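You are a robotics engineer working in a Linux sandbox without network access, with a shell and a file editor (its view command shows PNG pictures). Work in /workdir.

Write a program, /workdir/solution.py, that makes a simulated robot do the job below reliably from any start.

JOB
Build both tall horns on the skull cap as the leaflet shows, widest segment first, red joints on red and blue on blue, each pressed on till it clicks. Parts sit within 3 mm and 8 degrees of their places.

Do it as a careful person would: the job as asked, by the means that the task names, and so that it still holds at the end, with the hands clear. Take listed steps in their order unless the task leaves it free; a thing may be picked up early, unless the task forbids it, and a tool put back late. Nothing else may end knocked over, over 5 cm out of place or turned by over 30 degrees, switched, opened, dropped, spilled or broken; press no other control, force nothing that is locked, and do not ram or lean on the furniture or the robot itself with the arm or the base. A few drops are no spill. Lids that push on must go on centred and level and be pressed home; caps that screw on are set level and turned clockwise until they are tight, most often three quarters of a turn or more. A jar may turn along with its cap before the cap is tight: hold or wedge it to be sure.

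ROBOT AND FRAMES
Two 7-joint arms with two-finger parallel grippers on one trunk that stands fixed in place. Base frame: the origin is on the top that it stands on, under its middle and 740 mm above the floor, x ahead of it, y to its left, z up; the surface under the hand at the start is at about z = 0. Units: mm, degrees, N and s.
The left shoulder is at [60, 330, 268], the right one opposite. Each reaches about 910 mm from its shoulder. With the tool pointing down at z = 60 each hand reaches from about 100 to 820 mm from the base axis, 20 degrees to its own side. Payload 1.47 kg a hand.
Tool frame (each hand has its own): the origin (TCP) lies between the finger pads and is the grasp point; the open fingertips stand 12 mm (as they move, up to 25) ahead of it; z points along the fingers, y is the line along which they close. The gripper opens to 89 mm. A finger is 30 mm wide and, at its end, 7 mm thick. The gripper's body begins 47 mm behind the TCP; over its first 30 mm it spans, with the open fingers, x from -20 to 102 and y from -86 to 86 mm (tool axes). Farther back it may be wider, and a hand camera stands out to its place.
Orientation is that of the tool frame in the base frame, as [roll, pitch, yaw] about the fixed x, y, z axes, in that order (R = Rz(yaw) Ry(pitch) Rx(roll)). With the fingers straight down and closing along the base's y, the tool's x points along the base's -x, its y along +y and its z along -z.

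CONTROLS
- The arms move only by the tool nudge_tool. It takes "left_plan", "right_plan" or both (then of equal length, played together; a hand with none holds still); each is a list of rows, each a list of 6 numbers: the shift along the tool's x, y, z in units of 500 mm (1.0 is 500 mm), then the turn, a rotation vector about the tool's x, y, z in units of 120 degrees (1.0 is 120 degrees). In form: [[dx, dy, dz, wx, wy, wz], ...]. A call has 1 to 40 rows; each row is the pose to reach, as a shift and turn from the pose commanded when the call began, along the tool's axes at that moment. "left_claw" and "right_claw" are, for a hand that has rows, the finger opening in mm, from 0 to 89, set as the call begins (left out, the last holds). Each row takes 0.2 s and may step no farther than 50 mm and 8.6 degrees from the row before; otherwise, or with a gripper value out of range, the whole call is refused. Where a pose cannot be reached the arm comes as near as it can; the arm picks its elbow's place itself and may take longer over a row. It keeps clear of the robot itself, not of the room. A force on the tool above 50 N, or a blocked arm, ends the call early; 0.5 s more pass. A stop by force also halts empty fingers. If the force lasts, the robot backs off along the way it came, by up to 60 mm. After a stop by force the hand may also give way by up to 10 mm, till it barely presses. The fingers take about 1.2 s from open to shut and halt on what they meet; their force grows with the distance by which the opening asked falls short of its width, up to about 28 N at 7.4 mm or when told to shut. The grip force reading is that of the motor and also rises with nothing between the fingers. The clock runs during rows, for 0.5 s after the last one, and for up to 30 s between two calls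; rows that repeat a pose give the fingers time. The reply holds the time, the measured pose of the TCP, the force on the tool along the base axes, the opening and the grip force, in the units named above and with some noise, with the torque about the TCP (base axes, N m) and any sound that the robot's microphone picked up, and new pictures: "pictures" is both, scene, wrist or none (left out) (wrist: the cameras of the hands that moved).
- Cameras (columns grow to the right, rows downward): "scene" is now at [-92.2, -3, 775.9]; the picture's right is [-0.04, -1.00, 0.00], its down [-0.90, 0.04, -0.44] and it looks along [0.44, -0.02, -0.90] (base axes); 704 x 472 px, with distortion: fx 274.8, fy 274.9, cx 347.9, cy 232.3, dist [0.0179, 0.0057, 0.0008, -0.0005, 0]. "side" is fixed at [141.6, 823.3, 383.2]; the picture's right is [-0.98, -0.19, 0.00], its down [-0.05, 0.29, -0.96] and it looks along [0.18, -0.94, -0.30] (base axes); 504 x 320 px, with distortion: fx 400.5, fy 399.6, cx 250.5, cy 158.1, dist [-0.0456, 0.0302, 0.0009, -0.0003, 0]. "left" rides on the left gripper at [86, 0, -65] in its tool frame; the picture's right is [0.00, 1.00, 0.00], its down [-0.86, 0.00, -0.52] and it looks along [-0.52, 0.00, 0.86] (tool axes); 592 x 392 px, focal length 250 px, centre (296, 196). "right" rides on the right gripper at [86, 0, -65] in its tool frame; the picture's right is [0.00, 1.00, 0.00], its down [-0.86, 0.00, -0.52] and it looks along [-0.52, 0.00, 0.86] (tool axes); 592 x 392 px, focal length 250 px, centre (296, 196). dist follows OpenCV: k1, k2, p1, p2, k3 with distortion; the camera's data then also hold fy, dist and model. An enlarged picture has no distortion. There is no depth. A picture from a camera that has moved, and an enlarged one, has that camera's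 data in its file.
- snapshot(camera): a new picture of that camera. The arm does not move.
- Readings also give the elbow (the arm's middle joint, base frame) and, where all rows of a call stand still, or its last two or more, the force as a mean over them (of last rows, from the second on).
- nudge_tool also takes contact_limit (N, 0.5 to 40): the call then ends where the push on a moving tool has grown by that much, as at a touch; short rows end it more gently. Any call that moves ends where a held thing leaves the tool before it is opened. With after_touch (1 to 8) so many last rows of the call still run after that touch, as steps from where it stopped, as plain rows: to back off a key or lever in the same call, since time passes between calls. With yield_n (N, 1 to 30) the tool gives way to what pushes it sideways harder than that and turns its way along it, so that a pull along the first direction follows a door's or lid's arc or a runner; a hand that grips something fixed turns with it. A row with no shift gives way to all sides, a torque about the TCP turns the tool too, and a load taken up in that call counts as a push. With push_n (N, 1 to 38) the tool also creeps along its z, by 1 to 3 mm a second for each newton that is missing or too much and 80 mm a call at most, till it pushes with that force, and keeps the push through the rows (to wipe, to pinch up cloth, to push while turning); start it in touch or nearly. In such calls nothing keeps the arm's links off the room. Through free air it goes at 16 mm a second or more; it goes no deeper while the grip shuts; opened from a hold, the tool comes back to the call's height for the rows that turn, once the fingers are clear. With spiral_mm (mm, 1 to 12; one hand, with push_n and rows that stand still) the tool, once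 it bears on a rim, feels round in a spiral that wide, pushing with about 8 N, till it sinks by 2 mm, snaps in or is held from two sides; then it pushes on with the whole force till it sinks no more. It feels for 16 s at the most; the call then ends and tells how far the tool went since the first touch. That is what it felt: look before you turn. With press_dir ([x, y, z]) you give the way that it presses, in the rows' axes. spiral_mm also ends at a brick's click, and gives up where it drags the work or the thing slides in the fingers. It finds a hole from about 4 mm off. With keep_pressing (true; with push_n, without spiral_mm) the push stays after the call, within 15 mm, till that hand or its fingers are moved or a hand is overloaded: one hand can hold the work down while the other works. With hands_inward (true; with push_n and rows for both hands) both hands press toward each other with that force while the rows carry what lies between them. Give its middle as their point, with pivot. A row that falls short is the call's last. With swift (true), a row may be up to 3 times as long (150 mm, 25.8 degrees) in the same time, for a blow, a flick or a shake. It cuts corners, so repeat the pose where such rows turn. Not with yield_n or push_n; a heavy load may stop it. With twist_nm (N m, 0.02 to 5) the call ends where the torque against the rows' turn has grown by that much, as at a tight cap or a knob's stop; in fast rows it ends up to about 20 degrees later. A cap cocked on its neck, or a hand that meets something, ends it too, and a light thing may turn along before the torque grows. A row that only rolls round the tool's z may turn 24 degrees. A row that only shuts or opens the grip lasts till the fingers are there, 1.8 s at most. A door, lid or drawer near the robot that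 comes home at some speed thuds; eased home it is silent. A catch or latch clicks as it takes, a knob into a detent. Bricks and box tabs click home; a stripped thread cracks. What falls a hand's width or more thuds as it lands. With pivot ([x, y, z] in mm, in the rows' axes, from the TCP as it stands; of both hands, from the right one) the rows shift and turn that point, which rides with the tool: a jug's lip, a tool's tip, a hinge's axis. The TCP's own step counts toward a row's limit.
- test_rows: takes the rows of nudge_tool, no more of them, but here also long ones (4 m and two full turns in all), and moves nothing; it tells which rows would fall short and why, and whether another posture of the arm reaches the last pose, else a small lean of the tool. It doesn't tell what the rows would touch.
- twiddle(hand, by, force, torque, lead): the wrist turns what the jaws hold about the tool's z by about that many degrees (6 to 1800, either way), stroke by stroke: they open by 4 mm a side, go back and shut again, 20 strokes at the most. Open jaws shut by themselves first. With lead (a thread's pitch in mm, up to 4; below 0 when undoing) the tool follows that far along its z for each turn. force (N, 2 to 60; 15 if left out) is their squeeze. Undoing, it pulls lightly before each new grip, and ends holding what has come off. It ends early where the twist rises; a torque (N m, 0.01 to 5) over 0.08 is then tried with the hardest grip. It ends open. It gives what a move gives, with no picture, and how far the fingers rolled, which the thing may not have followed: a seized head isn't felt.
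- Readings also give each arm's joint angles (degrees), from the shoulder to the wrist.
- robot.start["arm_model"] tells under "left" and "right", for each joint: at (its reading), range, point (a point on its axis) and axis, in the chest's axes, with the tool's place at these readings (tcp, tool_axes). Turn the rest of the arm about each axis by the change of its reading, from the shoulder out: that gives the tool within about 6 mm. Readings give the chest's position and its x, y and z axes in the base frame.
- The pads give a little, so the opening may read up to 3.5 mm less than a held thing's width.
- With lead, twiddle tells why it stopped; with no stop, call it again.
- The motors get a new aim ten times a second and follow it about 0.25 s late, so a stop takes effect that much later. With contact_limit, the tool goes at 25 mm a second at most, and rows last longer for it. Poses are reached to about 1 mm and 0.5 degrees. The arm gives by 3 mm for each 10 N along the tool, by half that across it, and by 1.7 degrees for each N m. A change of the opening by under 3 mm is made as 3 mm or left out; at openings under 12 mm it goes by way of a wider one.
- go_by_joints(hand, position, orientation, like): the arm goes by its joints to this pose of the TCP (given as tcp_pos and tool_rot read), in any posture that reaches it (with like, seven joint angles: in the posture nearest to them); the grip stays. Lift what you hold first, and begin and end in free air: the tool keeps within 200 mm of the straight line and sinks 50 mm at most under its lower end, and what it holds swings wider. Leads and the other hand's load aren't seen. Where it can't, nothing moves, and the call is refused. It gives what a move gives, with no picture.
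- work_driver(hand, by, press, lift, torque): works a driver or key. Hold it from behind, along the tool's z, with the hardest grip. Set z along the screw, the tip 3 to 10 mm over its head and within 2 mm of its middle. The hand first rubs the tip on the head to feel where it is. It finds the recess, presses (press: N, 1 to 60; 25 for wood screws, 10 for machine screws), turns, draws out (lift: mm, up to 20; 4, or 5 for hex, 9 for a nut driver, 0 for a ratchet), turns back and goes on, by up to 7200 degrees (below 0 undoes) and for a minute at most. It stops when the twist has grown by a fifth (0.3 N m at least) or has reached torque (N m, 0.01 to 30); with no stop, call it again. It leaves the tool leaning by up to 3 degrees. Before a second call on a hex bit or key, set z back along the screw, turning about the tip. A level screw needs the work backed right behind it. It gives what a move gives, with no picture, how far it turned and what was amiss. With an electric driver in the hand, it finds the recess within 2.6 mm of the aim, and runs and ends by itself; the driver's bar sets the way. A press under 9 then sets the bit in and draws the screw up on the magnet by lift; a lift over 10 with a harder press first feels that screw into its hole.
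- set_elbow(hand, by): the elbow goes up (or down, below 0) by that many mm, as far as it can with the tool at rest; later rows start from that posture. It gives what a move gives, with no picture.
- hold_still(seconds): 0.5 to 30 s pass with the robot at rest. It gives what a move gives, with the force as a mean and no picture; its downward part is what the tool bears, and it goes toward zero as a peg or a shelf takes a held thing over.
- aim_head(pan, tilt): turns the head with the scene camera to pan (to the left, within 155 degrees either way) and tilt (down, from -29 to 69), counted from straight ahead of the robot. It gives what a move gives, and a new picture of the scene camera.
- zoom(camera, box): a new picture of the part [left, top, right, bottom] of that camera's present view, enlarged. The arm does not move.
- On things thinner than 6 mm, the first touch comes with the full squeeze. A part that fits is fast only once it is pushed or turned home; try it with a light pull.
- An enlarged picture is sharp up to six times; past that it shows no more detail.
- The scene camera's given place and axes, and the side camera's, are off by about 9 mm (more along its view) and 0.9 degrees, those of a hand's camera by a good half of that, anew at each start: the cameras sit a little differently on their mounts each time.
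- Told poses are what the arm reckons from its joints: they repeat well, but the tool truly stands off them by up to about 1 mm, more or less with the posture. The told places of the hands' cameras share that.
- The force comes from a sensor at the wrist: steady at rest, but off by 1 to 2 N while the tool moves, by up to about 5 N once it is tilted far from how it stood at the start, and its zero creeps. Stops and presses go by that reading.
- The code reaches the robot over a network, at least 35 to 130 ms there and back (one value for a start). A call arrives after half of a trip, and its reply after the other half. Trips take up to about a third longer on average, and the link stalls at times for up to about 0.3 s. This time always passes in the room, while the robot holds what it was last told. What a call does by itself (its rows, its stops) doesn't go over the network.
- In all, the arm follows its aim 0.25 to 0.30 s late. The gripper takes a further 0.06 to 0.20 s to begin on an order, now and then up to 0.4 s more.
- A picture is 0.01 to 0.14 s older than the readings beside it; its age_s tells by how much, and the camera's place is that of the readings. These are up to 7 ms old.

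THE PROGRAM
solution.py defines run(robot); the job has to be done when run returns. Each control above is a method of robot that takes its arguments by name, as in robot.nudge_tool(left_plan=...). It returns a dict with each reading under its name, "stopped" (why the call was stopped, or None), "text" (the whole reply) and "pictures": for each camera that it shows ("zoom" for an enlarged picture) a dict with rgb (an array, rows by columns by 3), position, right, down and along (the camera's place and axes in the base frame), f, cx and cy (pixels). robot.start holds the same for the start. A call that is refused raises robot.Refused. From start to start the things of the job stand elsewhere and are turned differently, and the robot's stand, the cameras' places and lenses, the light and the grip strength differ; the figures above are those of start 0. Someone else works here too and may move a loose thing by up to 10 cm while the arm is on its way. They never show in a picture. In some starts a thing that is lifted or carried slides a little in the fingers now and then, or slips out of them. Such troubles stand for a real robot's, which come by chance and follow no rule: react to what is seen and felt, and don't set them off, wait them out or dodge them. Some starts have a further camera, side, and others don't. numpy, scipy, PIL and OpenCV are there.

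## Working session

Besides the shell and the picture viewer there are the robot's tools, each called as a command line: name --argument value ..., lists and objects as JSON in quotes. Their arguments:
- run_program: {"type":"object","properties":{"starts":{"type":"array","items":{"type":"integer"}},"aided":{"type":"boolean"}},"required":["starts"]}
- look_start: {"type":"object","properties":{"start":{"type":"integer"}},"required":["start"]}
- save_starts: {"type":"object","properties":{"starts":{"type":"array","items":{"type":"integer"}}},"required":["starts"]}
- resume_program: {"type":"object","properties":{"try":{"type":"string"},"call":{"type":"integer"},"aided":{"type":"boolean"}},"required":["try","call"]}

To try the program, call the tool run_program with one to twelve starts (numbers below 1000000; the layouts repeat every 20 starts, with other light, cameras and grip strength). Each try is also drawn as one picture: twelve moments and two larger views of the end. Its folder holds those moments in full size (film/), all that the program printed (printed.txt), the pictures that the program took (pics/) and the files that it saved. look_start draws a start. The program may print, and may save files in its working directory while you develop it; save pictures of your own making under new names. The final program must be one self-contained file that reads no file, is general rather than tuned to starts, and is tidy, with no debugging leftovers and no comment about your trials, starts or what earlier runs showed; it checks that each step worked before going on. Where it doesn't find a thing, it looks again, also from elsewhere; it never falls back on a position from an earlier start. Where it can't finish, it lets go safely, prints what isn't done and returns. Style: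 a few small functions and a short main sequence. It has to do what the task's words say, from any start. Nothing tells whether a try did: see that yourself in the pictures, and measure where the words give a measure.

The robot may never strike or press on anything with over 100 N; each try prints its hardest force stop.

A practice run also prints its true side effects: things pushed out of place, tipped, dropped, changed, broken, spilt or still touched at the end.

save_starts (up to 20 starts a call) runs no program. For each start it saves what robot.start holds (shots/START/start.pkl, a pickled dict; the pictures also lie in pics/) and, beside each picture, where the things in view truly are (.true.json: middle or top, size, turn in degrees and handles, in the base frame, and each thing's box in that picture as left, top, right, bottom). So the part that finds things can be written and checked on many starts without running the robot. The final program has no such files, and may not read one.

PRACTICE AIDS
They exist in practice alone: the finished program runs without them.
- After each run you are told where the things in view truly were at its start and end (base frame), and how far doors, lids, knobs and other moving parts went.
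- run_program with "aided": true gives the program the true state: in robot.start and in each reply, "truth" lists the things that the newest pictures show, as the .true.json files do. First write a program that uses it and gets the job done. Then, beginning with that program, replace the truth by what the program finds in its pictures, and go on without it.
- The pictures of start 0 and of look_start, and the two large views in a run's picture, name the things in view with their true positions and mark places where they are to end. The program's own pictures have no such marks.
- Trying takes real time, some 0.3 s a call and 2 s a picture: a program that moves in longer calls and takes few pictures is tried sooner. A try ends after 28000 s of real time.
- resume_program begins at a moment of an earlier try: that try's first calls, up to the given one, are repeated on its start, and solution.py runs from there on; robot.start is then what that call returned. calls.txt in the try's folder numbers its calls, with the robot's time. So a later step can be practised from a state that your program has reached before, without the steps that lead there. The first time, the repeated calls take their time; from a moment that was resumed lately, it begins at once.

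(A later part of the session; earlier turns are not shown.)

```bash
cd /workdir && cat mk.sh && wc -l src/*.py dev/*.py && cat src/a_head.py src/b_arm.py
```

```text
cd /workdir; cat src/a_head.py src/b_arm.py src/c_vision.py src/d_site.py src/e_task.py dev/log.py > solution.py && python -m py_compile solution.py && rm -rf __pycache__
    88 src/a_head.py
   282 src/b_arm.py
   169 src/c_vision.py
   205 src/d_site.py
   161 src/e_task.py
    24 dev/boot.py
   118 dev/bundle.py
    20 dev/e1.py
    24 dev/e2.py
    31 dev/e3.py
   106 dev/e4.py
    15 dev/ev.py
     9 dev/geo.py
    50 dev/kin.py
    53 dev/lib.py
     9 dev/load.py
    52 dev/log.py
    13 dev/mkset.py
    25 dev/mock.py
    22 dev/mock2.py
    58 dev/model.py
     9 dev/mont.py
    29 dev/mv.py
   118 dev/plan.py
    39 dev/t1.py
    10 dev/t2.py
    30 dev/vis.py
    13 dev/x.py
  1782 total
"""Builds both tall horns on the skull cap, level by level.

The head camera finds the parts roughly; a hand camera then measures each part, its place in the
fingers and the peg it goes on by fitting the part's outline. Poses are 4 x 4 matrices; mm, degrees, N.
"""
from collections import Counter, namedtuple
from contextlib import suppress
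from itertools import product

import cv2
import numpy as np
from numpy.linalg import inv, norm
from scipy.optimize import least_squares
from scipy.spatial.transform import Rotation

RED, OCHRE, BLUE = -1, 0, 1     # red and blue are also the signs by which the horns are mirrored
TINTS = {RED: (1, -1.5, 0.5), OCHRE: (0, 1, -1), BLUE: (-0.5, -0.5, 1)}      # weights of log R, G, B
NAMES = {RED: "red", BLUE: "blue"}
TIP = 6                     # the level above the six segments
RISE = 27.0                 # height of a segment's body
JOINT_HEIGHT = 46.0         # of the cap's joints over the board
JOINT_SPACING = 92.0
CHAMFER = 1.25              # of a peg's top
UP = np.array([0.0, 0.0, 1.0])


class Trouble(Exception):
    """A step did not work out."""


# ---------------------------------------------------------------- geometry

def frame(shift=(0, 0, 0), turn=(0, 0, 0)):
    pose = np.eye(4)
    pose[:3, :3] = Rotation.from_rotvec(turn, degrees=True).as_matrix()
    pose[:3, 3] = shift
    return pose


def upright(point, yaw):
    return frame(point, (0, 0, yaw))


def pointing_down(point, yaw, pitch=0, roll=0):
    """A tool pose; the hand's camera looks toward the yaw."""
    return upright(point, yaw) @ frame(turn=(0, 180 + pitch, 0)) @ frame(turn=(roll, 0, 0))


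def raised(pose, height):
    return frame(height * UP) @ pose


def backed(tool, distance):
    return tool @ frame(-distance * UP)


def place(pose):
    return pose[:3, 3]


def turn_of(pose):
    return Rotation.from_matrix(pose[:3, :3]).as_rotvec(degrees=True)


def yaw_of(pose):
    return np.degrees(np.arctan2(pose[1, 0], pose[0, 0]))


def apart(pose, other):
    return norm(place(pose) - place(other))


def carry(pose, points):
    return points @ pose[:3, :3].T + place(pose)


def unit(v):
    return v / norm(v, axis=-1, keepdims=True)


def swapped(matrices):
    return np.swapaxes(matrices, -1, -2)


def distances(a, b):
    return np.sqrt(np.abs((a * a).sum(-1)[..., None] + (b * b).sum(-1)[..., None, :] - 2 * a @ swapped(b)))


# ---------------------------------------------------------------- the arms and the room

UPPER_ARM, FOREARM, WRIST = np.array([[52.5, 0, 293], [-77.5, 0, 342.5], [-76, 0, 246.8]])
FLANGE = np.diag([-1.0, -1.0, 1.0])
LOWEST = np.array([-125, -65, -125, 15, -75, 15, -168])         # the wrist is never flipped
HIGHEST = np.array([125, 100, 125, 176, 75, 150, 168])
PARKS = np.array([(0, -30, 0, 110, 0, 100, -90), (-6, -42, 10, 105, 0, 117, -90), (100, 10, -104, 88, 10, 95, -90)], float)
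# Balls that enclose an arm: link, origin (shoulder, elbow, wrist), x, y (inboard), z, radius.
ARM_BALLS = [
    (0, 0, 0, 0, -230, 60), (0, 0, 0, 0, -160, 52), (0, 0, 0, 0, -80, 54), (0, 0, 0, 0, 0, 58), (0, 0, 0, -30, -20, 60),
    (1, 0, 0, 75, 0, 58), (1, 0, 0, 75, 70, 56), (1, 0, 0, 65, 130, 56), (1, 0, 0, 0, 150, 52),
    (2, 0, 0, 0, 210, 52), (2, 1, -20, 0, -30, 54), (2, 1, 0, 0, 0, 54),
    (3, 1, 0, -72, 0, 54), (3, 1, -40, -72, 45, 52), (3, 1, -75, -65, 95, 52), (3, 1, -77, 0, 130, 48), (3, 1, -77, 0, 200, 46),
    (4, 2, 0, 0, -85, 48), (4, 2, 0, -45, -70, 46), (4, 2, 0, -50, 0, 48), (4, 2, 0, 0, 0, 48),
    (5, 2, -76, 0, 0, 46), (5, 2, -76, 0, 60, 44), (5, 2, -76, 0, 115, 48)]
SHOULDER_BALLS, WRIST_BALLS = slice(9), slice(17, None)


def hand_balls(opening):
    """Balls that enclose the gripper, its camera and its load: x, y, z, radius in the tool frame."""
    half = opening / 2
    tip = np.sqrt(55 ** 2 - (half - 9) ** 2) - 30
    finger = [(-8, 3, -6, 7), (8, 3, -6, 7), (0, 6, -22, 14), (0, 12, -42, 17), (0, 22, -68, 21)]
    body = [(0, 0, -115, 44), (-35, 0, -115, 28), (0, 22, -75, 30), (0, -22, -75, 30),
            (86, 0, -65, 20), (55, 0, -88, 16), (0, 0, 6, 22)]
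    return np.array(body + [(x, side * (half + y), tip + z, r) for side in (1, -1) for x, y, z, r in finger])


def about(axis, angles):
    angles = np.asarray(angles)
    i, j = (axis + 1) % 3, (axis + 2) % 3
    turns = np.zeros(angles.shape + (3, 3))
    turns[..., axis, axis] = 1
    turns[..., i, i] = turns[..., j, j] = np.cos(angles)
    turns[..., j, i], turns[..., i, j] = np.sin(angles), -np.sin(angles)
    return turns


def triad(a, b):
    normal = unit(np.cross(a, b))
    return np.stack([a, normal, np.cross(a, normal)], -1)


class Arm:
    """Kinematics of one arm; the left one mirrors the right one."""

    def __init__(self, side):
        self.inboard = 1 if side == "right" else -1
        self.shoulder = np.array([60, -330.0 * self.inboard, 268])
        self.signs = np.resize([self.inboard, 1], 7)

    def forward(self, q):
        """The links' turns, the shoulder, elbow and wrist, and the tool's place and turn."""
        links = [np.eye(3)]
        for i, angle in enumerate(np.moveaxis(np.radians(q * self.signs), -1, 0)):
            links.append(links[-1] @ about(1 if i % 2 else 2, angle))
        elbow = self.shoulder + links[3] @ UPPER_ARM
        wrist = elbow + links[4] @ FOREARM
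        return links[1:], (self.shoulder, elbow, wrist), wrist + links[6] @ WRIST, links[7] @ FLANGE

    def balls(self, q, opening):
        links, origins, point, turn = self.forward(q)
        hand = hand_balls(opening)
        centres = np.stack([origins[o] + links[k] @ [x, y * self.inboard, z] for k, o, x, y, z, _ in ARM_BALLS], -2)
        centres = np.concatenate([centres, point[..., None, :] + hand[:, :3] @ swapped(turn)], -2)
        return centres, np.r_[[ball[5] for ball in ARM_BALLS], hand[:, 3]]

    @np.errstate(invalid="ignore")
    def postures(self, pose):
        """Joint angles that reach the pose, for a sweep of the last joint."""
        q7 = np.radians(np.arange(LOWEST[6], HIGHEST[6], 3))
        link6 = pose[:3, :3] @ FLANGE @ about(2, -q7)
        reach = place(pose) - link6 @ WRIST - self.shoulder
        a, b = norm(UPPER_ARM), norm(FOREARM)
        q4 = (np.arccos(((reach ** 2).sum(1) - a * a - b * b) / (2 * a * b))
              + np.arcsin(UPPER_ARM[0] / a) - np.arcsin(FOREARM[0] / b))
        bend, reach, axis6 = about(1, q4), unit(reach), link6[:, :, 1]
        span = unit(UPPER_ARM + bend @ FOREARM)
        across = np.cross(axis6, reach)
        share = ((span * bend[:, :, 2]).sum(1) / norm(across, axis=1))[:, None]
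        found = []
        for wrist in (1, -1):
            axis5 = unit(np.cross(across, axis6)) * share + wrist * unit(across) * np.sqrt(1 - share ** 2)
            link3 = triad(reach, axis5) @ swapped(triad(span, bend[:, :, 2]))
            rest = swapped(link3 @ bend) @ link6
            q5, q6 = np.arctan2(-rest[:, 0, 1], rest[:, 1, 1]), np.arctan2(-rest[:, 2, 0], rest[:, 2, 2])
            for s in (1, -1):
                found.append(np.c_[np.arctan2(s * link3[:, 1, 2], s * link3[:, 0, 2]), s * np.arccos(link3[:, 2, 2]),
                                   np.arctan2(s * link3[:, 2, 1], -s * link3[:, 2, 0]), q4, q5, q6, q7])
        q = np.degrees(np.concatenate(found)) * self.signs
        return q[((q >= LOWEST) & (q <= HIGHEST)).all(1)]


def gap(balls, others):
    return (distances(balls[0], others[0]) - balls[1][:, None] - others[1]).min((-1, -2))


class Room:
    """The space the arms keep to: between the walls, under the shelf, before the leaning leaflet and off
    the things, which are upright cylinders (x, y, radius, top)."""

    def __init__(self):
        self.right, self.left, self.far = -465.0, 465.0, 420.0
        self.things = {"unseen": (520, 0, 380, 150), "unseen left": (330, 420, 200, 150), "unseen right": (330, -420, 200, 150)}

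    def widen(self, y, margin):
        self.right, self.left = min(self.right, np.min(y - margin)), max(self.left, np.max(y + margin))

    def clearance(self, balls, other_arm, ignore=(), slack=-10):
        centres, r = balls
        x, y, z = np.moveaxis(centres, -1, 0)
        walls = np.minimum(y - self.right, self.left - y) + 12
        leaflet = np.maximum((self.far + z / 2 - x) / 1.12, np.minimum(z - 275, self.far + 225 - x)) + 8
        head_post = np.hypot(y, x + 0.14 * z) - 35
        table = np.where(np.arange(len(r)) > 5, z + 16, np.inf)
        shelf = 820 - z - 0.3 * np.maximum(x - 300, 0)
        free = np.min([walls, leaflet, head_post, table, shelf], 0)
        things = np.array([thing for name, thing in self.things.items() if name not in ignore])
        if len(things):
            beside = np.maximum(distances(centres[..., :2], things[:, :2]) - things[:, 2], 0)
            free = np.minimum(free, np.hypot(beside, np.maximum(z[..., None] - things[:, 3], 0)).min(-1) + slack)
        own = gap(*[(centres[..., part, :], r[part]) for part in (WRIST_BALLS, SHOULDER_BALLS)]) + 10
        return np.min([(free - r).min(-1), own, gap(balls, other_arm) - 28], 0)


def awkwardness(q, clearance):
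    return 30 * np.exp((26 - clearance.clip(-20, 40)) / 6) + np.abs(q[:, 4])


class Hand:
    """One arm with its gripper and camera."""

    def __init__(self, robot, side, room):
        self.robot, self.side, self.room, self.arm = robot, side, room, Arm(side)
        self.other = None
        self.reply = robot.start
        self.mount = frame((86, 0, -65), (0, -31.2, 0)) @ frame(turn=(0, 0, 90))
        self.random = np.random.default_rng(0)
        self.snapped = False
        centres, r = self.balls()
        room.widen(centres[:, 1], r - 25)

    def read(self, name):
        return np.array(self.reply[f"{self.side}_{name}"], float)

    @property
    def pose(self):
        return frame(self.read("tcp_pos"), Rotation.from_euler("xyz", self.read("tool_rot"), degrees=True).as_rotvec(degrees=True))

    def balls(self, q=None):
        return self.arm.balls(self.read("joint angles") if q is None else q, self.read("width").clip(40, 89))

    def nudge(self, change, claw=None, step=40, rest=1, **options):
        """Moves straight by a change of pose, given in the tool frame; tells whether it ran to its end."""
        count = int(np.ceil(max(norm(place(change)) / step, norm(turn_of(change)) / 6, 1)))
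        shares = np.minimum(np.arange(1, count + rest + 1) / count, 1)
        options[self.side + "_plan"] = np.outer(shares, np.r_[place(change) / 500, turn_of(change) / 120]).tolist()
        if claw is not None:
            options[self.side + "_claw"] = float(min(claw, 89))
        self.reply = self.robot.nudge_tool(**options)
        self.snapped |= "snap" in self.reply["text"]
        return not self.reply["stopped"]

    def shift(self, by, **options):
        return self.nudge(frame(self.pose[:3, :3].T @ by), **options)

    def go(self, pose, **options):
        """Moves straight to a pose; tells whether it got there."""
        done = self.nudge(inv(self.pose) @ pose, **options)
        return done and apart(self.pose, pose) < 3

    def open_to(self, width):
        if abs(self.read("width") - width) > 2:
            self.nudge(np.eye(4), claw=width, rest=4)

    def touch(self, pose, force):
        """Moves gently toward a pose; tells whether it met something on the way."""
        return not self.nudge(inv(self.pose) @ pose, step=2, contact_limit=force)

    def press(self, most, rest_force, depth=5):
        """Presses down in small steps, giving way sideways, till it snaps, sinks too deep or bears the given force."""
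        start = aim = place(self.pose)
        for _ in range(24):
            force = self.read("wrist_force") - rest_force
            if self.snapped or force[2] > most or self.pose[2, 3] < start[2] - depth:
                break
            step = np.r_[0.2 * force[:2], -np.clip(0.3 * (most + 2 - force[2]), 0.8, 3 if force[2] < 5 else 1.8)]
            aim = aim + step if self.shift(step, step=1.5, rest=2) else place(self.pose)
        self.shift(place(self.pose) - aim, step=4)

    def stations(self, poses, opening, other_arm, ignore=()):
        """Postures at the first pose, and the least clearance on going on straight through the others."""
        first = q = self.arm.postures(poses[0])
        clearance = np.full(len(first), 40.0)
        for pose in poses:
            options = self.arm.postures(pose)
            if not len(options) or not len(first):
                return first[:0], clearance[:0]
            before, q = q, options[distances(q, options).argmin(1)]
            clearance = np.minimum(clearance, self.room.clearance(self.arm.balls(q, opening), other_arm, ignore, 10))
            clearance[np.abs(q - before).max(1) > 45] = -99
        return first, clearance

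    def rate(self, chains, wanted):
        """Cost and least clearance of joint moves along chains of postures; a tight start only has to be left."""
        start, end = chains[:, :-1], chains[:, 1:]
        length = norm((end - start) * [1, 1, 1, 1, 0.7, 0.7, 0.4], axis=-1)
        share = np.linspace(0, 1, int(np.clip(length.max() / 6, 8, 24)))[:, None, None, None]
        q = start + (end - start) * share
        clearance = self.room.clearance(self.balls(q), self.other.balls())
        covered = np.cumsum(length, 1) - length * (1 - share[..., 0])
        clearance += np.maximum(wanted - clearance[0, 0, 0] - 0.3 * covered, 0)
        tool = self.arm.forward(q)[2]
        clearance = np.minimum(clearance, 165 - norm(tool - tool[0] - (tool[-1] - tool[0]) * share, axis=-1))
        clearance = np.minimum(clearance, 55 + tool[..., 2] - tool[[0, -1], ..., 2].min(0))
        least, tight = clearance.min((0, 2)), (np.maximum(22 - clearance, 0) ** 2).mean(0)
        return (length * (0.5 + tight / 30)).sum(1) + 10 * np.maximum(wanted - least, 0) ** 1.5, least

    def plan(self, goals, costs):
        """A clear chain of postures to one of the goals, with as few stops as will do."""
        here = self.read("joint angles")
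        wanted = np.clip(self.room.clearance(self.balls(goals), self.other.balls()).max() - 2, 4, 16)
        best = np.inf, None, None
        for stops in range(4):
            goal = self.random.integers(len(goals), size=150) if stops else np.arange(len(goals))
            chains = here + (goals[goal, None] - here) * np.linspace(0, 1, stops + 2)[:, None]
            kept = 0
            for spread in (30, 25, 20, 14, 10, 7, 4) if stops else (0,):
                inner = chains[kept:, 1:-1]
                inner += self.random.normal(0, spread, inner.shape) * (self.random.random(inner.shape) < 0.7)
                inner[:] = inner.clip(LOWEST + 6, HIGHEST - 6)
                cost, least = self.rate(chains, wanted)
                cost += costs[goal] + 40 * stops
                order = np.argsort(cost)[:8]
                if cost[order[0]] < best[0]:
                    best = cost[order[0]], chains[order[0], 1:], least[order[0]]
                order, kept = np.resize(order, 64), 8
                chains, goal = chains[order], goal[order]
            if best[2] >= wanted:
                break
        return best[1] if best[2] >= wanted - 8 else None

    def reach(self, goals, costs):
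        for _ in range(5):
            chain = self.plan(goals, costs)
            if chain is not None and all(self.take_posture(q) for q in chain):
                return
        raise Trouble(f"the {self.side} arm finds no clear way")

    def take_posture(self, q):
        _, _, point, turn = self.arm.forward(q)
        try:
            self.reply = self.robot.go_by_joints(
                hand=self.side, position=point.tolist(), like=q.tolist(),
                orientation=Rotation.from_matrix(turn).as_euler("xyz", degrees=True).tolist())
        except self.robot.Refused:
            return False
        return not self.reply["stopped"] and np.abs(self.read("joint angles") - q).max() < 15

    def travel(self, poses, opening, ignore=()):
        """Goes to the first pose in a posture from which the others can be reached in a straight line."""
        q, clearance = self.stations(poses, opening, self.other.balls(), ignore)
        if not len(q) or clearance.max() < 5:
            raise Trouble(f"the {self.side} hand has no room there")
        costs = awkwardness(q, clearance)
        order = np.argsort(costs + 0.2 * np.abs(q - self.read("joint angles")).max(1))[:16]
        self.reach(q[order], costs[order])
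        self.go(poses[0], rest=3)

    def look(self, point, half, tool=None):
        """An enlarged picture of a point's surroundings."""
        camera = (self.pose if tool is None else tool) @ self.mount
        x, y, z = carry(inv(camera), point)
        corners = np.array([x - 1.5 * half, y - half, x + 1.5 * half, y + half]) * 250 / z + [296, 196, 296, 196]
        box = corners.clip([0, 0, 60, 40], [532, 352, 592, 392]).astype(int).tolist()
        return Picture(self.robot.zoom(camera=self.side, box=box)["pictures"]["zoom"], camera)

    def park(self, which=0):
        if np.abs(self.read("joint angles") - PARKS[which]).max() > 10:
            self.reach(PARKS[[which]], np.zeros(1))
```

```bash
cd /workdir && cat src/c_vision.py src/d_site.py
```

```text
# ---------------------------------------------------------------- the parts and their pictures

AROUND = about(2, np.radians(np.arange(0, 360, 5)))[:, :, 0]
Patch = namedtuple("Patch", "middle radius sharpness")


class Shape:
    """The slice of a horn between two levels, with the joint on top; without height, that joint alone.

    Its origin is the middle of its foot, and x points to the flat that keys its joints.
    """

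    def __init__(self, colour, low, high):
        z = np.linspace(low * RISE, high * RISE, 60 * (high - low) + 1)
        t = z / (8 * RISE)
        spine = np.c_[58 * t - 7.38 * np.sin(2 * np.pi * t), colour * 46 * t * t, z]
        smooth = 1.25 + 23.8 * (1 - t) ** 0.7
        ribs = np.abs(np.sin(np.pi * z / 9)) ** 0.73 * np.interp(z, [90, 170, 195, 205], [0.072, 0.08, 0.045, -0.08])
        self.colour, self.level, self.pointed = colour, low, high == 8
        self.spine, self.radii = spine - spine[0], smooth * (1 + ribs)
        self.top, self.face, self.peg = self.spine[-1], min(smooth[-1], 24.1), 0.42 * smooth[-1]
        self.flat, self.peg_height = 0.61 * self.peg, 9 if high < 4 else 8
        # The patch of colour by which it is found, and that patch's middle.
        self.tint, self.anchor = (OCHRE, self.spine[38]) if self.pointed else (colour, self.top)

    def at(self, height):
        return np.array([np.interp(height, self.spine[:, 2], values) for values in self.spine.T])

    def holds(self, points, peg=True):
        z, local = points[..., 2], points - self.top
        x, y, r = (np.interp(z, self.spine[:, 2], values) for values in (*self.spine.T[:2], self.radii))
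        body = (z > 0.12) & (z < self.top[2] - 0.12) & (np.hypot(points[..., 0] - x, points[..., 1] - y) < r - 0.12)
        below_top = self.peg_height - local[..., 2]
        return body | (peg and not self.pointed) & (local[..., 2] > 0) & (below_top > 0.12) & (local[..., 0] < self.flat - 0.12) & (
            norm(local[..., :2], axis=-1) < self.peg - 0.12 - np.maximum(CHAMFER - below_top, 0))

    def outline(self, eye):
        """Points and tangents of the body's outline."""
        height = self.spine[:, 2]
        skin = self.spine[:, None] + self.radii[:, None, None] * AROUND
        slope = np.gradient(self.radii, height)[:, None] + np.gradient(self.spine, height, axis=0) @ AROUND.T
        normal = AROUND - slope[..., None] * UP
        facing = ((eye - skin) * normal).sum(-1)
        grid = np.dstack([skin, normal, facing])
        found = [np.c_[skin[0], np.cross(UP, AROUND)][facing[0] > 0]]
        for a, b in ((grid[:-1], grid[1:]), (grid[::2], np.roll(grid[::2], 1, 1))):
            a, b = (side[a[..., 6] * b[..., 6] < 0] for side in (a, b))
            graze = a + (b - a) * a[:, 6:] / (a[:, 6:] - b[:, 6:])
            found.append(np.c_[graze[:, :3], np.cross(graze[:, 3:6], eye - graze[:, :3])])
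        found = np.concatenate(found)
        return found[~self.hides(found[:, :3], unit(found[:, :3] - eye))]

    def rims(self):
        """Points and tangents of the joint's edges."""
        circle = np.c_[AROUND, np.cross(UP, AROUND)]
        found = [circle * np.repeat([self.face, 1], 3)]
        for radius, z in ((self.peg, 0), (self.peg, self.peg_height - CHAMFER), (self.peg - CHAMFER, self.peg_height)):
            arc = circle[::2] * np.repeat([radius, 1], 3) + [0, 0, z, 0, 0, 0]
            found.append(arc[arc[:, 0] < self.flat])
            if z in (0, self.peg_height):
                half = 0.85 * np.sqrt(max(radius ** 2 - self.flat ** 2, 0))
                found.append([(self.flat, y, z, 0, 1, 0) for y in np.linspace(-half, half, int(10 * half) + 1)])
        return np.concatenate(found) + np.r_[self.top, 0, 0, 0]

    def hides(self, points, directions):
        return self.holds(points[:, None] + directions[:, None] * np.arange(0.6, 50, 0.9)[:, None]).any(1)

    def edges(self, eye):
        """The edge points seen from the eye, and for each the direction across its edge."""
        found = np.concatenate(([self.outline(eye)] if self.top[2] else []) + ([] if self.pointed else [self.rims()]))
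        sight = unit(eye - found[:, :3])
        seen = ~self.hides(found[:, :3], sight)
        return found[seen, :3], unit(np.cross(found[:, 3:], sight))[seen]


class Picture:
    """An enlarged picture and the pose of its camera (x right, y down, z along the view)."""

    def __init__(self, data, camera):
        self.rgb = cv2.GaussianBlur(cv2.medianBlur(data["rgb"], 5).astype(np.float32), (0, 0), 0.8)
        self.f, self.middle = data["f"], np.array([data["cx"], data["cy"]]) - 0.5
        self.camera, self.size = camera, np.array(self.rgb.shape[1::-1])

    def project(self, points):
        local = carry(inv(self.camera), points)
        return local[..., :2] / local[..., 2:] * self.f + self.middle

    def on_level(self, pixels, z):
        rays = np.c_[(pixels - self.middle) / self.f, np.ones(len(pixels))] @ self.camera[:3, :3].T
        return place(self.camera) + rays * (z - self.camera[2, 3]) / rays[:, 2:]

    def colours(self, points):
        u, v = np.moveaxis(self.project(points).astype(np.float32), -1, 0)
        return cv2.remap(self.rgb, u, v, cv2.INTER_LINEAR, borderMode=cv2.BORDER_REPLICATE)

    def edges_near(self, points, across, reach):
        """How far from each point, within reach, an edge lies, and how distinct it is (0 to 1)."""
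        step = 0.6 * norm(points.mean(0) - place(self.camera)) / self.f
        count = int(max(reach / step, 3)) + 3
        offsets = step * np.arange(-count, count + 1)
        profile = self.colours(points[:, None] + across[:, None] * offsets[:, None])
        change, level = profile[:, 4:] - profile[:, :-4], profile[:, 2:-2] + 25
        shade = change.sum(2, keepdims=True) / level.sum(2, keepdims=True)
        contrast = np.hypot(1.7 * shade[..., 0], 2.5 * norm(change - shade * level, axis=2) / level.mean(2))
        inner, before, after = contrast[:, 1:-1], contrast[:, :-2], contrast[:, 2:]
        peaks = np.where((inner > before) & (inner >= after), inner, 0)
        at = np.arange(len(points)), (peaks ** 0.75 * np.exp(-0.7 * np.linspace(-1, 1, 2 * count - 5) ** 2)).argmax(1)
        between = 0.5 * (after - before) / np.maximum(2 * inner - before - after, 1e-6)
        inside = (np.abs(2 * self.project(points) - self.size) < self.size - 10).all(1)
        return offsets[3:-3][at[1]] + step * between[at].clip(-1, 1), inside * peaks[at] ** 2 / (peaks[at] ** 2 + 0.06 ** 2)


def fit(shape, guess, pictures, spread, reaches=(3, 2, 1.2, 0.7, 0.5)):
    """The pose that lays the shape's edges on those of the pictures, and how well they then match (0 to 1).

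    The spread tells how far the guess may be off, along and about each of its axes.
    """
    pose, stiffness = guess, 1 / np.square(spread)
    for reach in reaches:
        rows = []
        for picture in pictures:
            points, across = shape.edges(carry(inv(pose), place(picture.camera)))
            found = picture.edges_near(carry(pose, points), across @ pose[:3, :3].T, reach)
            rows.append(np.c_[across, np.radians(np.cross(points, across)), np.transpose(found)])
        slopes, offsets, strength = np.split(np.concatenate(rows), [6, 7], 1)
        drift, step = inv(guess) @ pose, np.zeros((6, 1))
        pull = (stiffness * np.r_[place(drift), turn_of(drift)])[:, None]
        for width in (1, 0.5, 0.3, 0.3):
            weights = strength / (1 + ((offsets - slopes @ step) / (width * reach)) ** 2)
            step = np.linalg.solve(slopes.T @ (weights * slopes) + np.diag(stiffness), slopes.T @ (weights * offsets) - pull)
        pose = pose @ frame(*step.reshape(2, 3))
    return pose, weights.mean()


def patches(picture, colour, z):
    """Each sharp, solid patch of a colour, taken to lie at height z."""
    pixel = norm(picture.on_level(picture.size[None] / 2, z) - place(picture.camera)) / picture.f
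    tint = np.log(picture.rgb + 12) @ np.float32(TINTS[colour])
    if colour == OCHRE:
        tint = cv2.morphologyEx(tint, cv2.MORPH_TOPHAT, np.ones((int(32 / pixel),) * 2))
    slope = np.hypot(*np.gradient(tint))
    found = []
    for threshold in np.geomspace(0.08, 1.0, 16):
        for contour in cv2.findContours(np.uint8(tint > threshold), cv2.RETR_LIST, cv2.CHAIN_APPROX_NONE)[0]:
            pixels = contour[:, 0]
            if len(pixels) < 35 / pixel or pixels.min() == 0 or (pixels == picture.size - 1).any():
                continue
            rim = np.float32(picture.on_level(pixels, z)[:, :2])
            area, x, y = (cv2.moments(rim)[key] for key in ("m00", "m10", "m01"))
            hull = 1.15 * cv2.contourArea(cv2.convexHull(rim)) if colour == OCHRE else 3.14 * cv2.minEnclosingCircle(rim)[1] ** 2
            if max(150, 0.72 * hull) < area < 2500 and tint[tuple(np.int32(pixels.mean(0))[::-1])] > threshold:
                sharpness = np.percentile(slope[pixels[:, 1], pixels[:, 0]], 25)
                found.append(Patch(np.array([x / area, y / area, z]), np.sqrt(area / np.pi) + pixel / 2, sharpness))
    return distinct(found)


def distinct(found):
    """Of patches that overlap, the clearest."""
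    kept = []
    for patch in sorted(found, key=lambda patch: -patch.sharpness * patch.radius):
        if patch.sharpness > 0.008 and all(norm(patch.middle - o.middle) > max(patch.radius, o.radius) for o in kept):
            kept.append(patch)
    return kept


def recognise(shape, anchor, picture, spread, yaws=range(0, 360, 20)):
    """The best fit of a standing shape whose patch of colour lies at the anchor, whichever way it is turned."""
    tries = [fit(shape, upright(anchor, yaw) @ frame(-shape.anchor), [picture], spread, (4, 2.5, 1.5, 0.8)) for yaw in yaws]
    return fit(shape, max(tries, key=lambda found: found[1])[0], [picture], spread, (1.2, 0.7, 0.5))


# ---------------------------------------------------------------- finding things

STANDING = (5, 5, 0.5, 0.3, 0.3, 15)        # how far a part that stands on a known level may be off
GOOD_MATCH = 0.34
HOVER = 80
# The tool's yaw, pitch and roll, and where the cap then lies in its camera's frame.
CAP_VIEWS = [(90, 0, 0, 0, 0, 260), (90, 20, 0, 0, 0, 180), (180, 0, 0, 60, -30, 180), (180, 0, 0, -60, -30, 180),
             (180, 15, 20, 0, 0, 200), (180, 15, -20, 0, 0, 200), (-90, 0, 0, 0, 0, 180)]


def part_shape(colour, level):
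    return Shape(colour, level, level + 1 if level < TIP else 8)


def joint_place(colour):
    return np.array([0, -colour * JOINT_SPACING / 2, 0])


def cap_between(red, blue):
    """The cap's pose: midway between its joints, y toward the red one."""
    dx, dy, _ = red - blue
    return upright((red + blue) / 2, np.degrees(np.arctan2(-dx, dy)))


class Site:
    """What is known about the board: the cap, the horns built so far and the loose parts."""

    def __init__(self, robot):
        self.robot, self.room = robot, Room()
        right, left = self.hands = [Hand(robot, side, self.room) for side in ("right", "left")]
        right.other, left.other = left, right
        self.park()
        data = robot.aim_head(pan=0, tilt=64)["pictures"]["scene"]
        camera = np.r_[np.transpose([data[key] for key in ("right", "down", "along", "position")]), [[0, 0, 0, 1]]]
        self.head, self.correction = Picture(data, camera), camera
        self.board, self.cap = 10.0, None
        self.built, self.tried = {RED: 0, BLUE: 0}, Counter()

    def park(self):
        for hand in self.hands:
            hand.park()

    def seat(self, colour, level):
        """Where the foot of a part belongs."""
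        return self.cap @ upright(joint_place(colour), -90 * colour) @ frame(Shape(colour, 0, level).top)

    def survey(self, z):
        """The patches of each colour that the head camera sees with the arms out of the way, taken to lie at height z."""
        self.park()
        tiles = []
        for side in (1, -1):
            corners = self.head.project(np.array([(x, side * y, 30) for x in (80, 510) for y in (-50, 500)]))
            box = np.r_[corners.min(0), corners.max(0)].clip(0, np.tile(self.head.size, 2)).astype(int).tolist()
            tiles.append(Picture(self.robot.zoom(camera="scene", box=box)["pictures"]["zoom"], self.correction))
        return {tint: distinct([patch for tile in tiles for patch in patches(tile, tint, z)]) for tint in TINTS}

    def loose_parts(self):
        """Surveys the loose parts and notes them as obstacles."""
        seen = self.survey(self.board + RISE)
        horns = [place(self.seat(colour, 0) @ frame(Shape(colour, 0, level).top))
                 for colour, built in self.built.items() for level in range(built + 1 + (built > TIP))]
        eye = place(self.correction)
        taken = [eye + (point - eye) * (eye[2] - self.board - RISE) / (eye[2] - point[2]) for point in horns]
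        for tint in (RED, BLUE, OCHRE):
            seen[tint] = [patch for patch in seen[tint] if patch.sharpness > 0.04
                          and all(norm(patch.middle - point) > (25 if tint else 35) for point in taken)]
            taken += [patch.middle for patch in seen[tint]]
        self.room.things = {tuple(patch.middle): (*patch.middle[:2], patch.radius + 8, self.board + (36 if tint else 54))
                            for tint in TINTS for patch in seen[tint]}
        self.note_horns()
        return seen

    def note_horns(self):
        for y in (-45, 0, 45):
            self.room.things["cap", y] = *carry(self.cap, np.array([0, y, 0]))[:2], 70, self.board + 23
        for colour, built in self.built.items():
            self.room.things[colour, -1] = *place(self.seat(colour, 0))[:2], 30, self.cap[2, 3] + 9
            for level in range(built):
                shape = part_shape(colour, level)
                x, y, z = carry(self.seat(colour, level), shape.top / 2)
                self.room.things[colour, level] = x, y, shape.radii[0] + 8, z + shape.top[2] / 2 + 9

    def near(self, point):
        """The names of the things that stand at a point."""
        return [name for name, thing in self.room.things.items() if norm(thing[:2] - point[:2]) < 28]

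    def assign(self, options, opening, ignore=()):
        """Chooses a hand and one of the options, each a list of straight paths, and parks the other arm out of the way.

        A choice that has been made before for the same part gives way to the others.
        """
        best, choice = 3000, None
        for (option, paths), hand, park in product(options.items(), self.hands, range(len(PARKS))):
            first = paths[0][0]
            cost = norm(place(first) - hand.arm.shoulder) / 3 + 500 * norm(first[:2, 2]) + 15 * park + 90 * self.tried[hand, option]
            for path in paths:
                if cost < best:
                    cost += awkwardness(*hand.stations(path, opening, hand.other.balls(PARKS[park]), ignore)).min(initial=best)
            if cost < best:
                best, choice = cost, (hand, option, park)
        if not choice:
            raise Trouble("no hand has room there")
        hand, option, park = choice
        self.tried[hand, option] += 1
        hand.other.park(park)
        return hand, option

    def view(self, point, half=45, height=HOVER):
        """A picture of a point from above, by whichever hand gets there best."""
        options = {(yaw, aside): [[pointing_down(point + height * UP, yaw) @ frame((-aside, 0, -aside / 4))]]
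                   for aside, yaw in product((0, 80), range(0, 360, 45))}
        hand, option = self.assign(options, 89)
        hand.open_to(89)
        hand.travel(options[option][0], 89)
        return hand.look(point, half)

    def sight_cap(self):
        """The cap's joints as the head camera sees them."""
        seen = self.survey(self.board + JOINT_HEIGHT)
        pairs = [(abs(norm(red.middle - blue.middle) - JOINT_SPACING) + abs(red.radius - 24) + abs(blue.radius - 24), red, blue)
                 for red, blue in product(seen[RED], seen[BLUE])]
        misfit, red, blue = min(pairs, key=lambda pair: pair[0], default=(np.inf, None, None))
        if misfit > 10:
            raise Trouble("the skull cap is not in sight")
        return red.middle, blue.middle

    def calibrate(self, hand):
        """Looks at the cap's joints from several sides to find both the cap and the place of the hand's camera."""
        sights = []
        for yaw, pitch, roll, *middle in CAP_VIEWS:
            pose = pointing_down((0, 0, 0), yaw * hand.arm.inboard, pitch, roll)
            pose[:3, 3] = place(self.cap) - carry(pose @ hand.mount, np.array(middle))
            if hand.stations([pose], 89, hand.other.balls())[1].max(initial=0) < 10:
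                continue
            hand.travel([pose], 89)
            for colour in (RED, BLUE):
                joint, seat = Shape(colour, 0, 0), self.seat(colour, 0)
                picture = hand.look(place(seat), 42)
                eye = place(picture.camera)
                for patch in sorted(patches(picture, colour, seat[2, 3]), key=lambda patch: -patch.radius)[:1]:
                    seat[:3, 3] = eye + (patch.middle - eye) * joint.face / patch.radius
                    found, match = fit(joint, seat, [picture], (5, 5, 10, 0.3, 0.3, 5))
                    if match > GOOD_MATCH:
                        sights.append((hand.pose, colour, carry(inv(picture.camera), place(found))))

        def solved(x):
            return hand.mount @ frame(x[:3], x[3:6]), self.cap @ upright(x[6:9], x[9])

        def misses(x):
            mount, cap = solved(x)
            offsets = [(carry(inv(tool @ mount) @ cap, joint_place(colour)) - seen, unit(seen)) for tool, colour, seen in sights]
            return np.r_[np.ravel([offset - 0.7 * ray * (offset @ ray) for offset, ray in offsets]), x[:3] / 100, x[3:6] / 10]

        x = least_squares(misses, np.zeros(10), loss="soft_l1", f_scale=0.3).x
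        note("calibrated", x, len(sights), np.abs(misses(x)).max())
        if len(sights) < 10 or np.abs(misses(x)).max() > 1.2:
            raise Trouble(f"the {hand.side} hand's views of the cap disagree")
        hand.mount, self.cap = solved(x)

    def find_cap(self, hand):
        """Measures the cap with a hand's camera, and sets the head camera's place right by it."""
        self.cap = cap_between(*self.sight_cap())
        seen = self.loose_parts()
        points = np.array([patch.middle for patch in seen[RED] + seen[BLUE]] + [place(self.cap)])
        self.room.widen(points[:, 1], 128)
        self.room.far = points[:, 0].max() + 52
        hand.open_to(89)
        self.calibrate(hand)
        self.board = self.cap[2, 3] - JOINT_HEIGHT
        red, blue = self.sight_cap()
        if apart(cap_between(red, blue), self.cap) > 35:
            raise Trouble("the skull cap has been moved")
        self.correction = self.cap @ inv(cap_between(red, blue)) @ self.correction
        self.correction[:3, 3] += (JOINT_SPACING / norm(red - blue) - 1) * (place(self.correction) - place(self.cap))

    def sightings(self, shape):
        """Places where a part may stand, the likeliest first: by the head camera, then by the hands' cameras."""
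        def likeliest(found):
            if shape.pointed:
                return sorted(found, key=lambda patch: (carry(inv(self.cap), patch.middle)[1] * shape.colour > 0,
                                                        abs(patch.radius - 15) > 4, norm(patch.middle - place(self.cap))))
            return sorted([patch for patch in found if abs(patch.radius - shape.face) < 3.5],
                          key=lambda patch: abs(patch.radius - shape.face))

        for count in (1, 1, 3):
            yield from likeliest(self.loose_parts()[shape.tint])[:count]
        for x, y in product((-70, 90), (-160, -290, 160, 290)):
            point = carry(self.cap, np.array([x, y * shape.colour, RISE - JOINT_HEIGHT]))
            with suppress(Trouble):
                yield from likeliest(patches(self.view(point, 110, 170), shape.tint, point[2]))[:1]

    def locate(self, shape):
        """The pose of a loose part."""
        for sighting in self.sightings(shape):
            with suppress(Trouble):
                picture = self.view(sighting.middle)
                found = patches(picture, shape.tint, self.board + shape.anchor[2])
                for patch in sorted(found, key=lambda patch: -patch.sharpness * patch.radius)[:2]:
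                    pose, match = recognise(shape, patch.middle, picture, STANDING)
                    note("locate", sighting.middle, sighting.radius, patch.radius, place(pose), yaw_of(pose), match)
                    if match > GOOD_MATCH:
                        return pose
        raise Trouble("it is not to be found")
```

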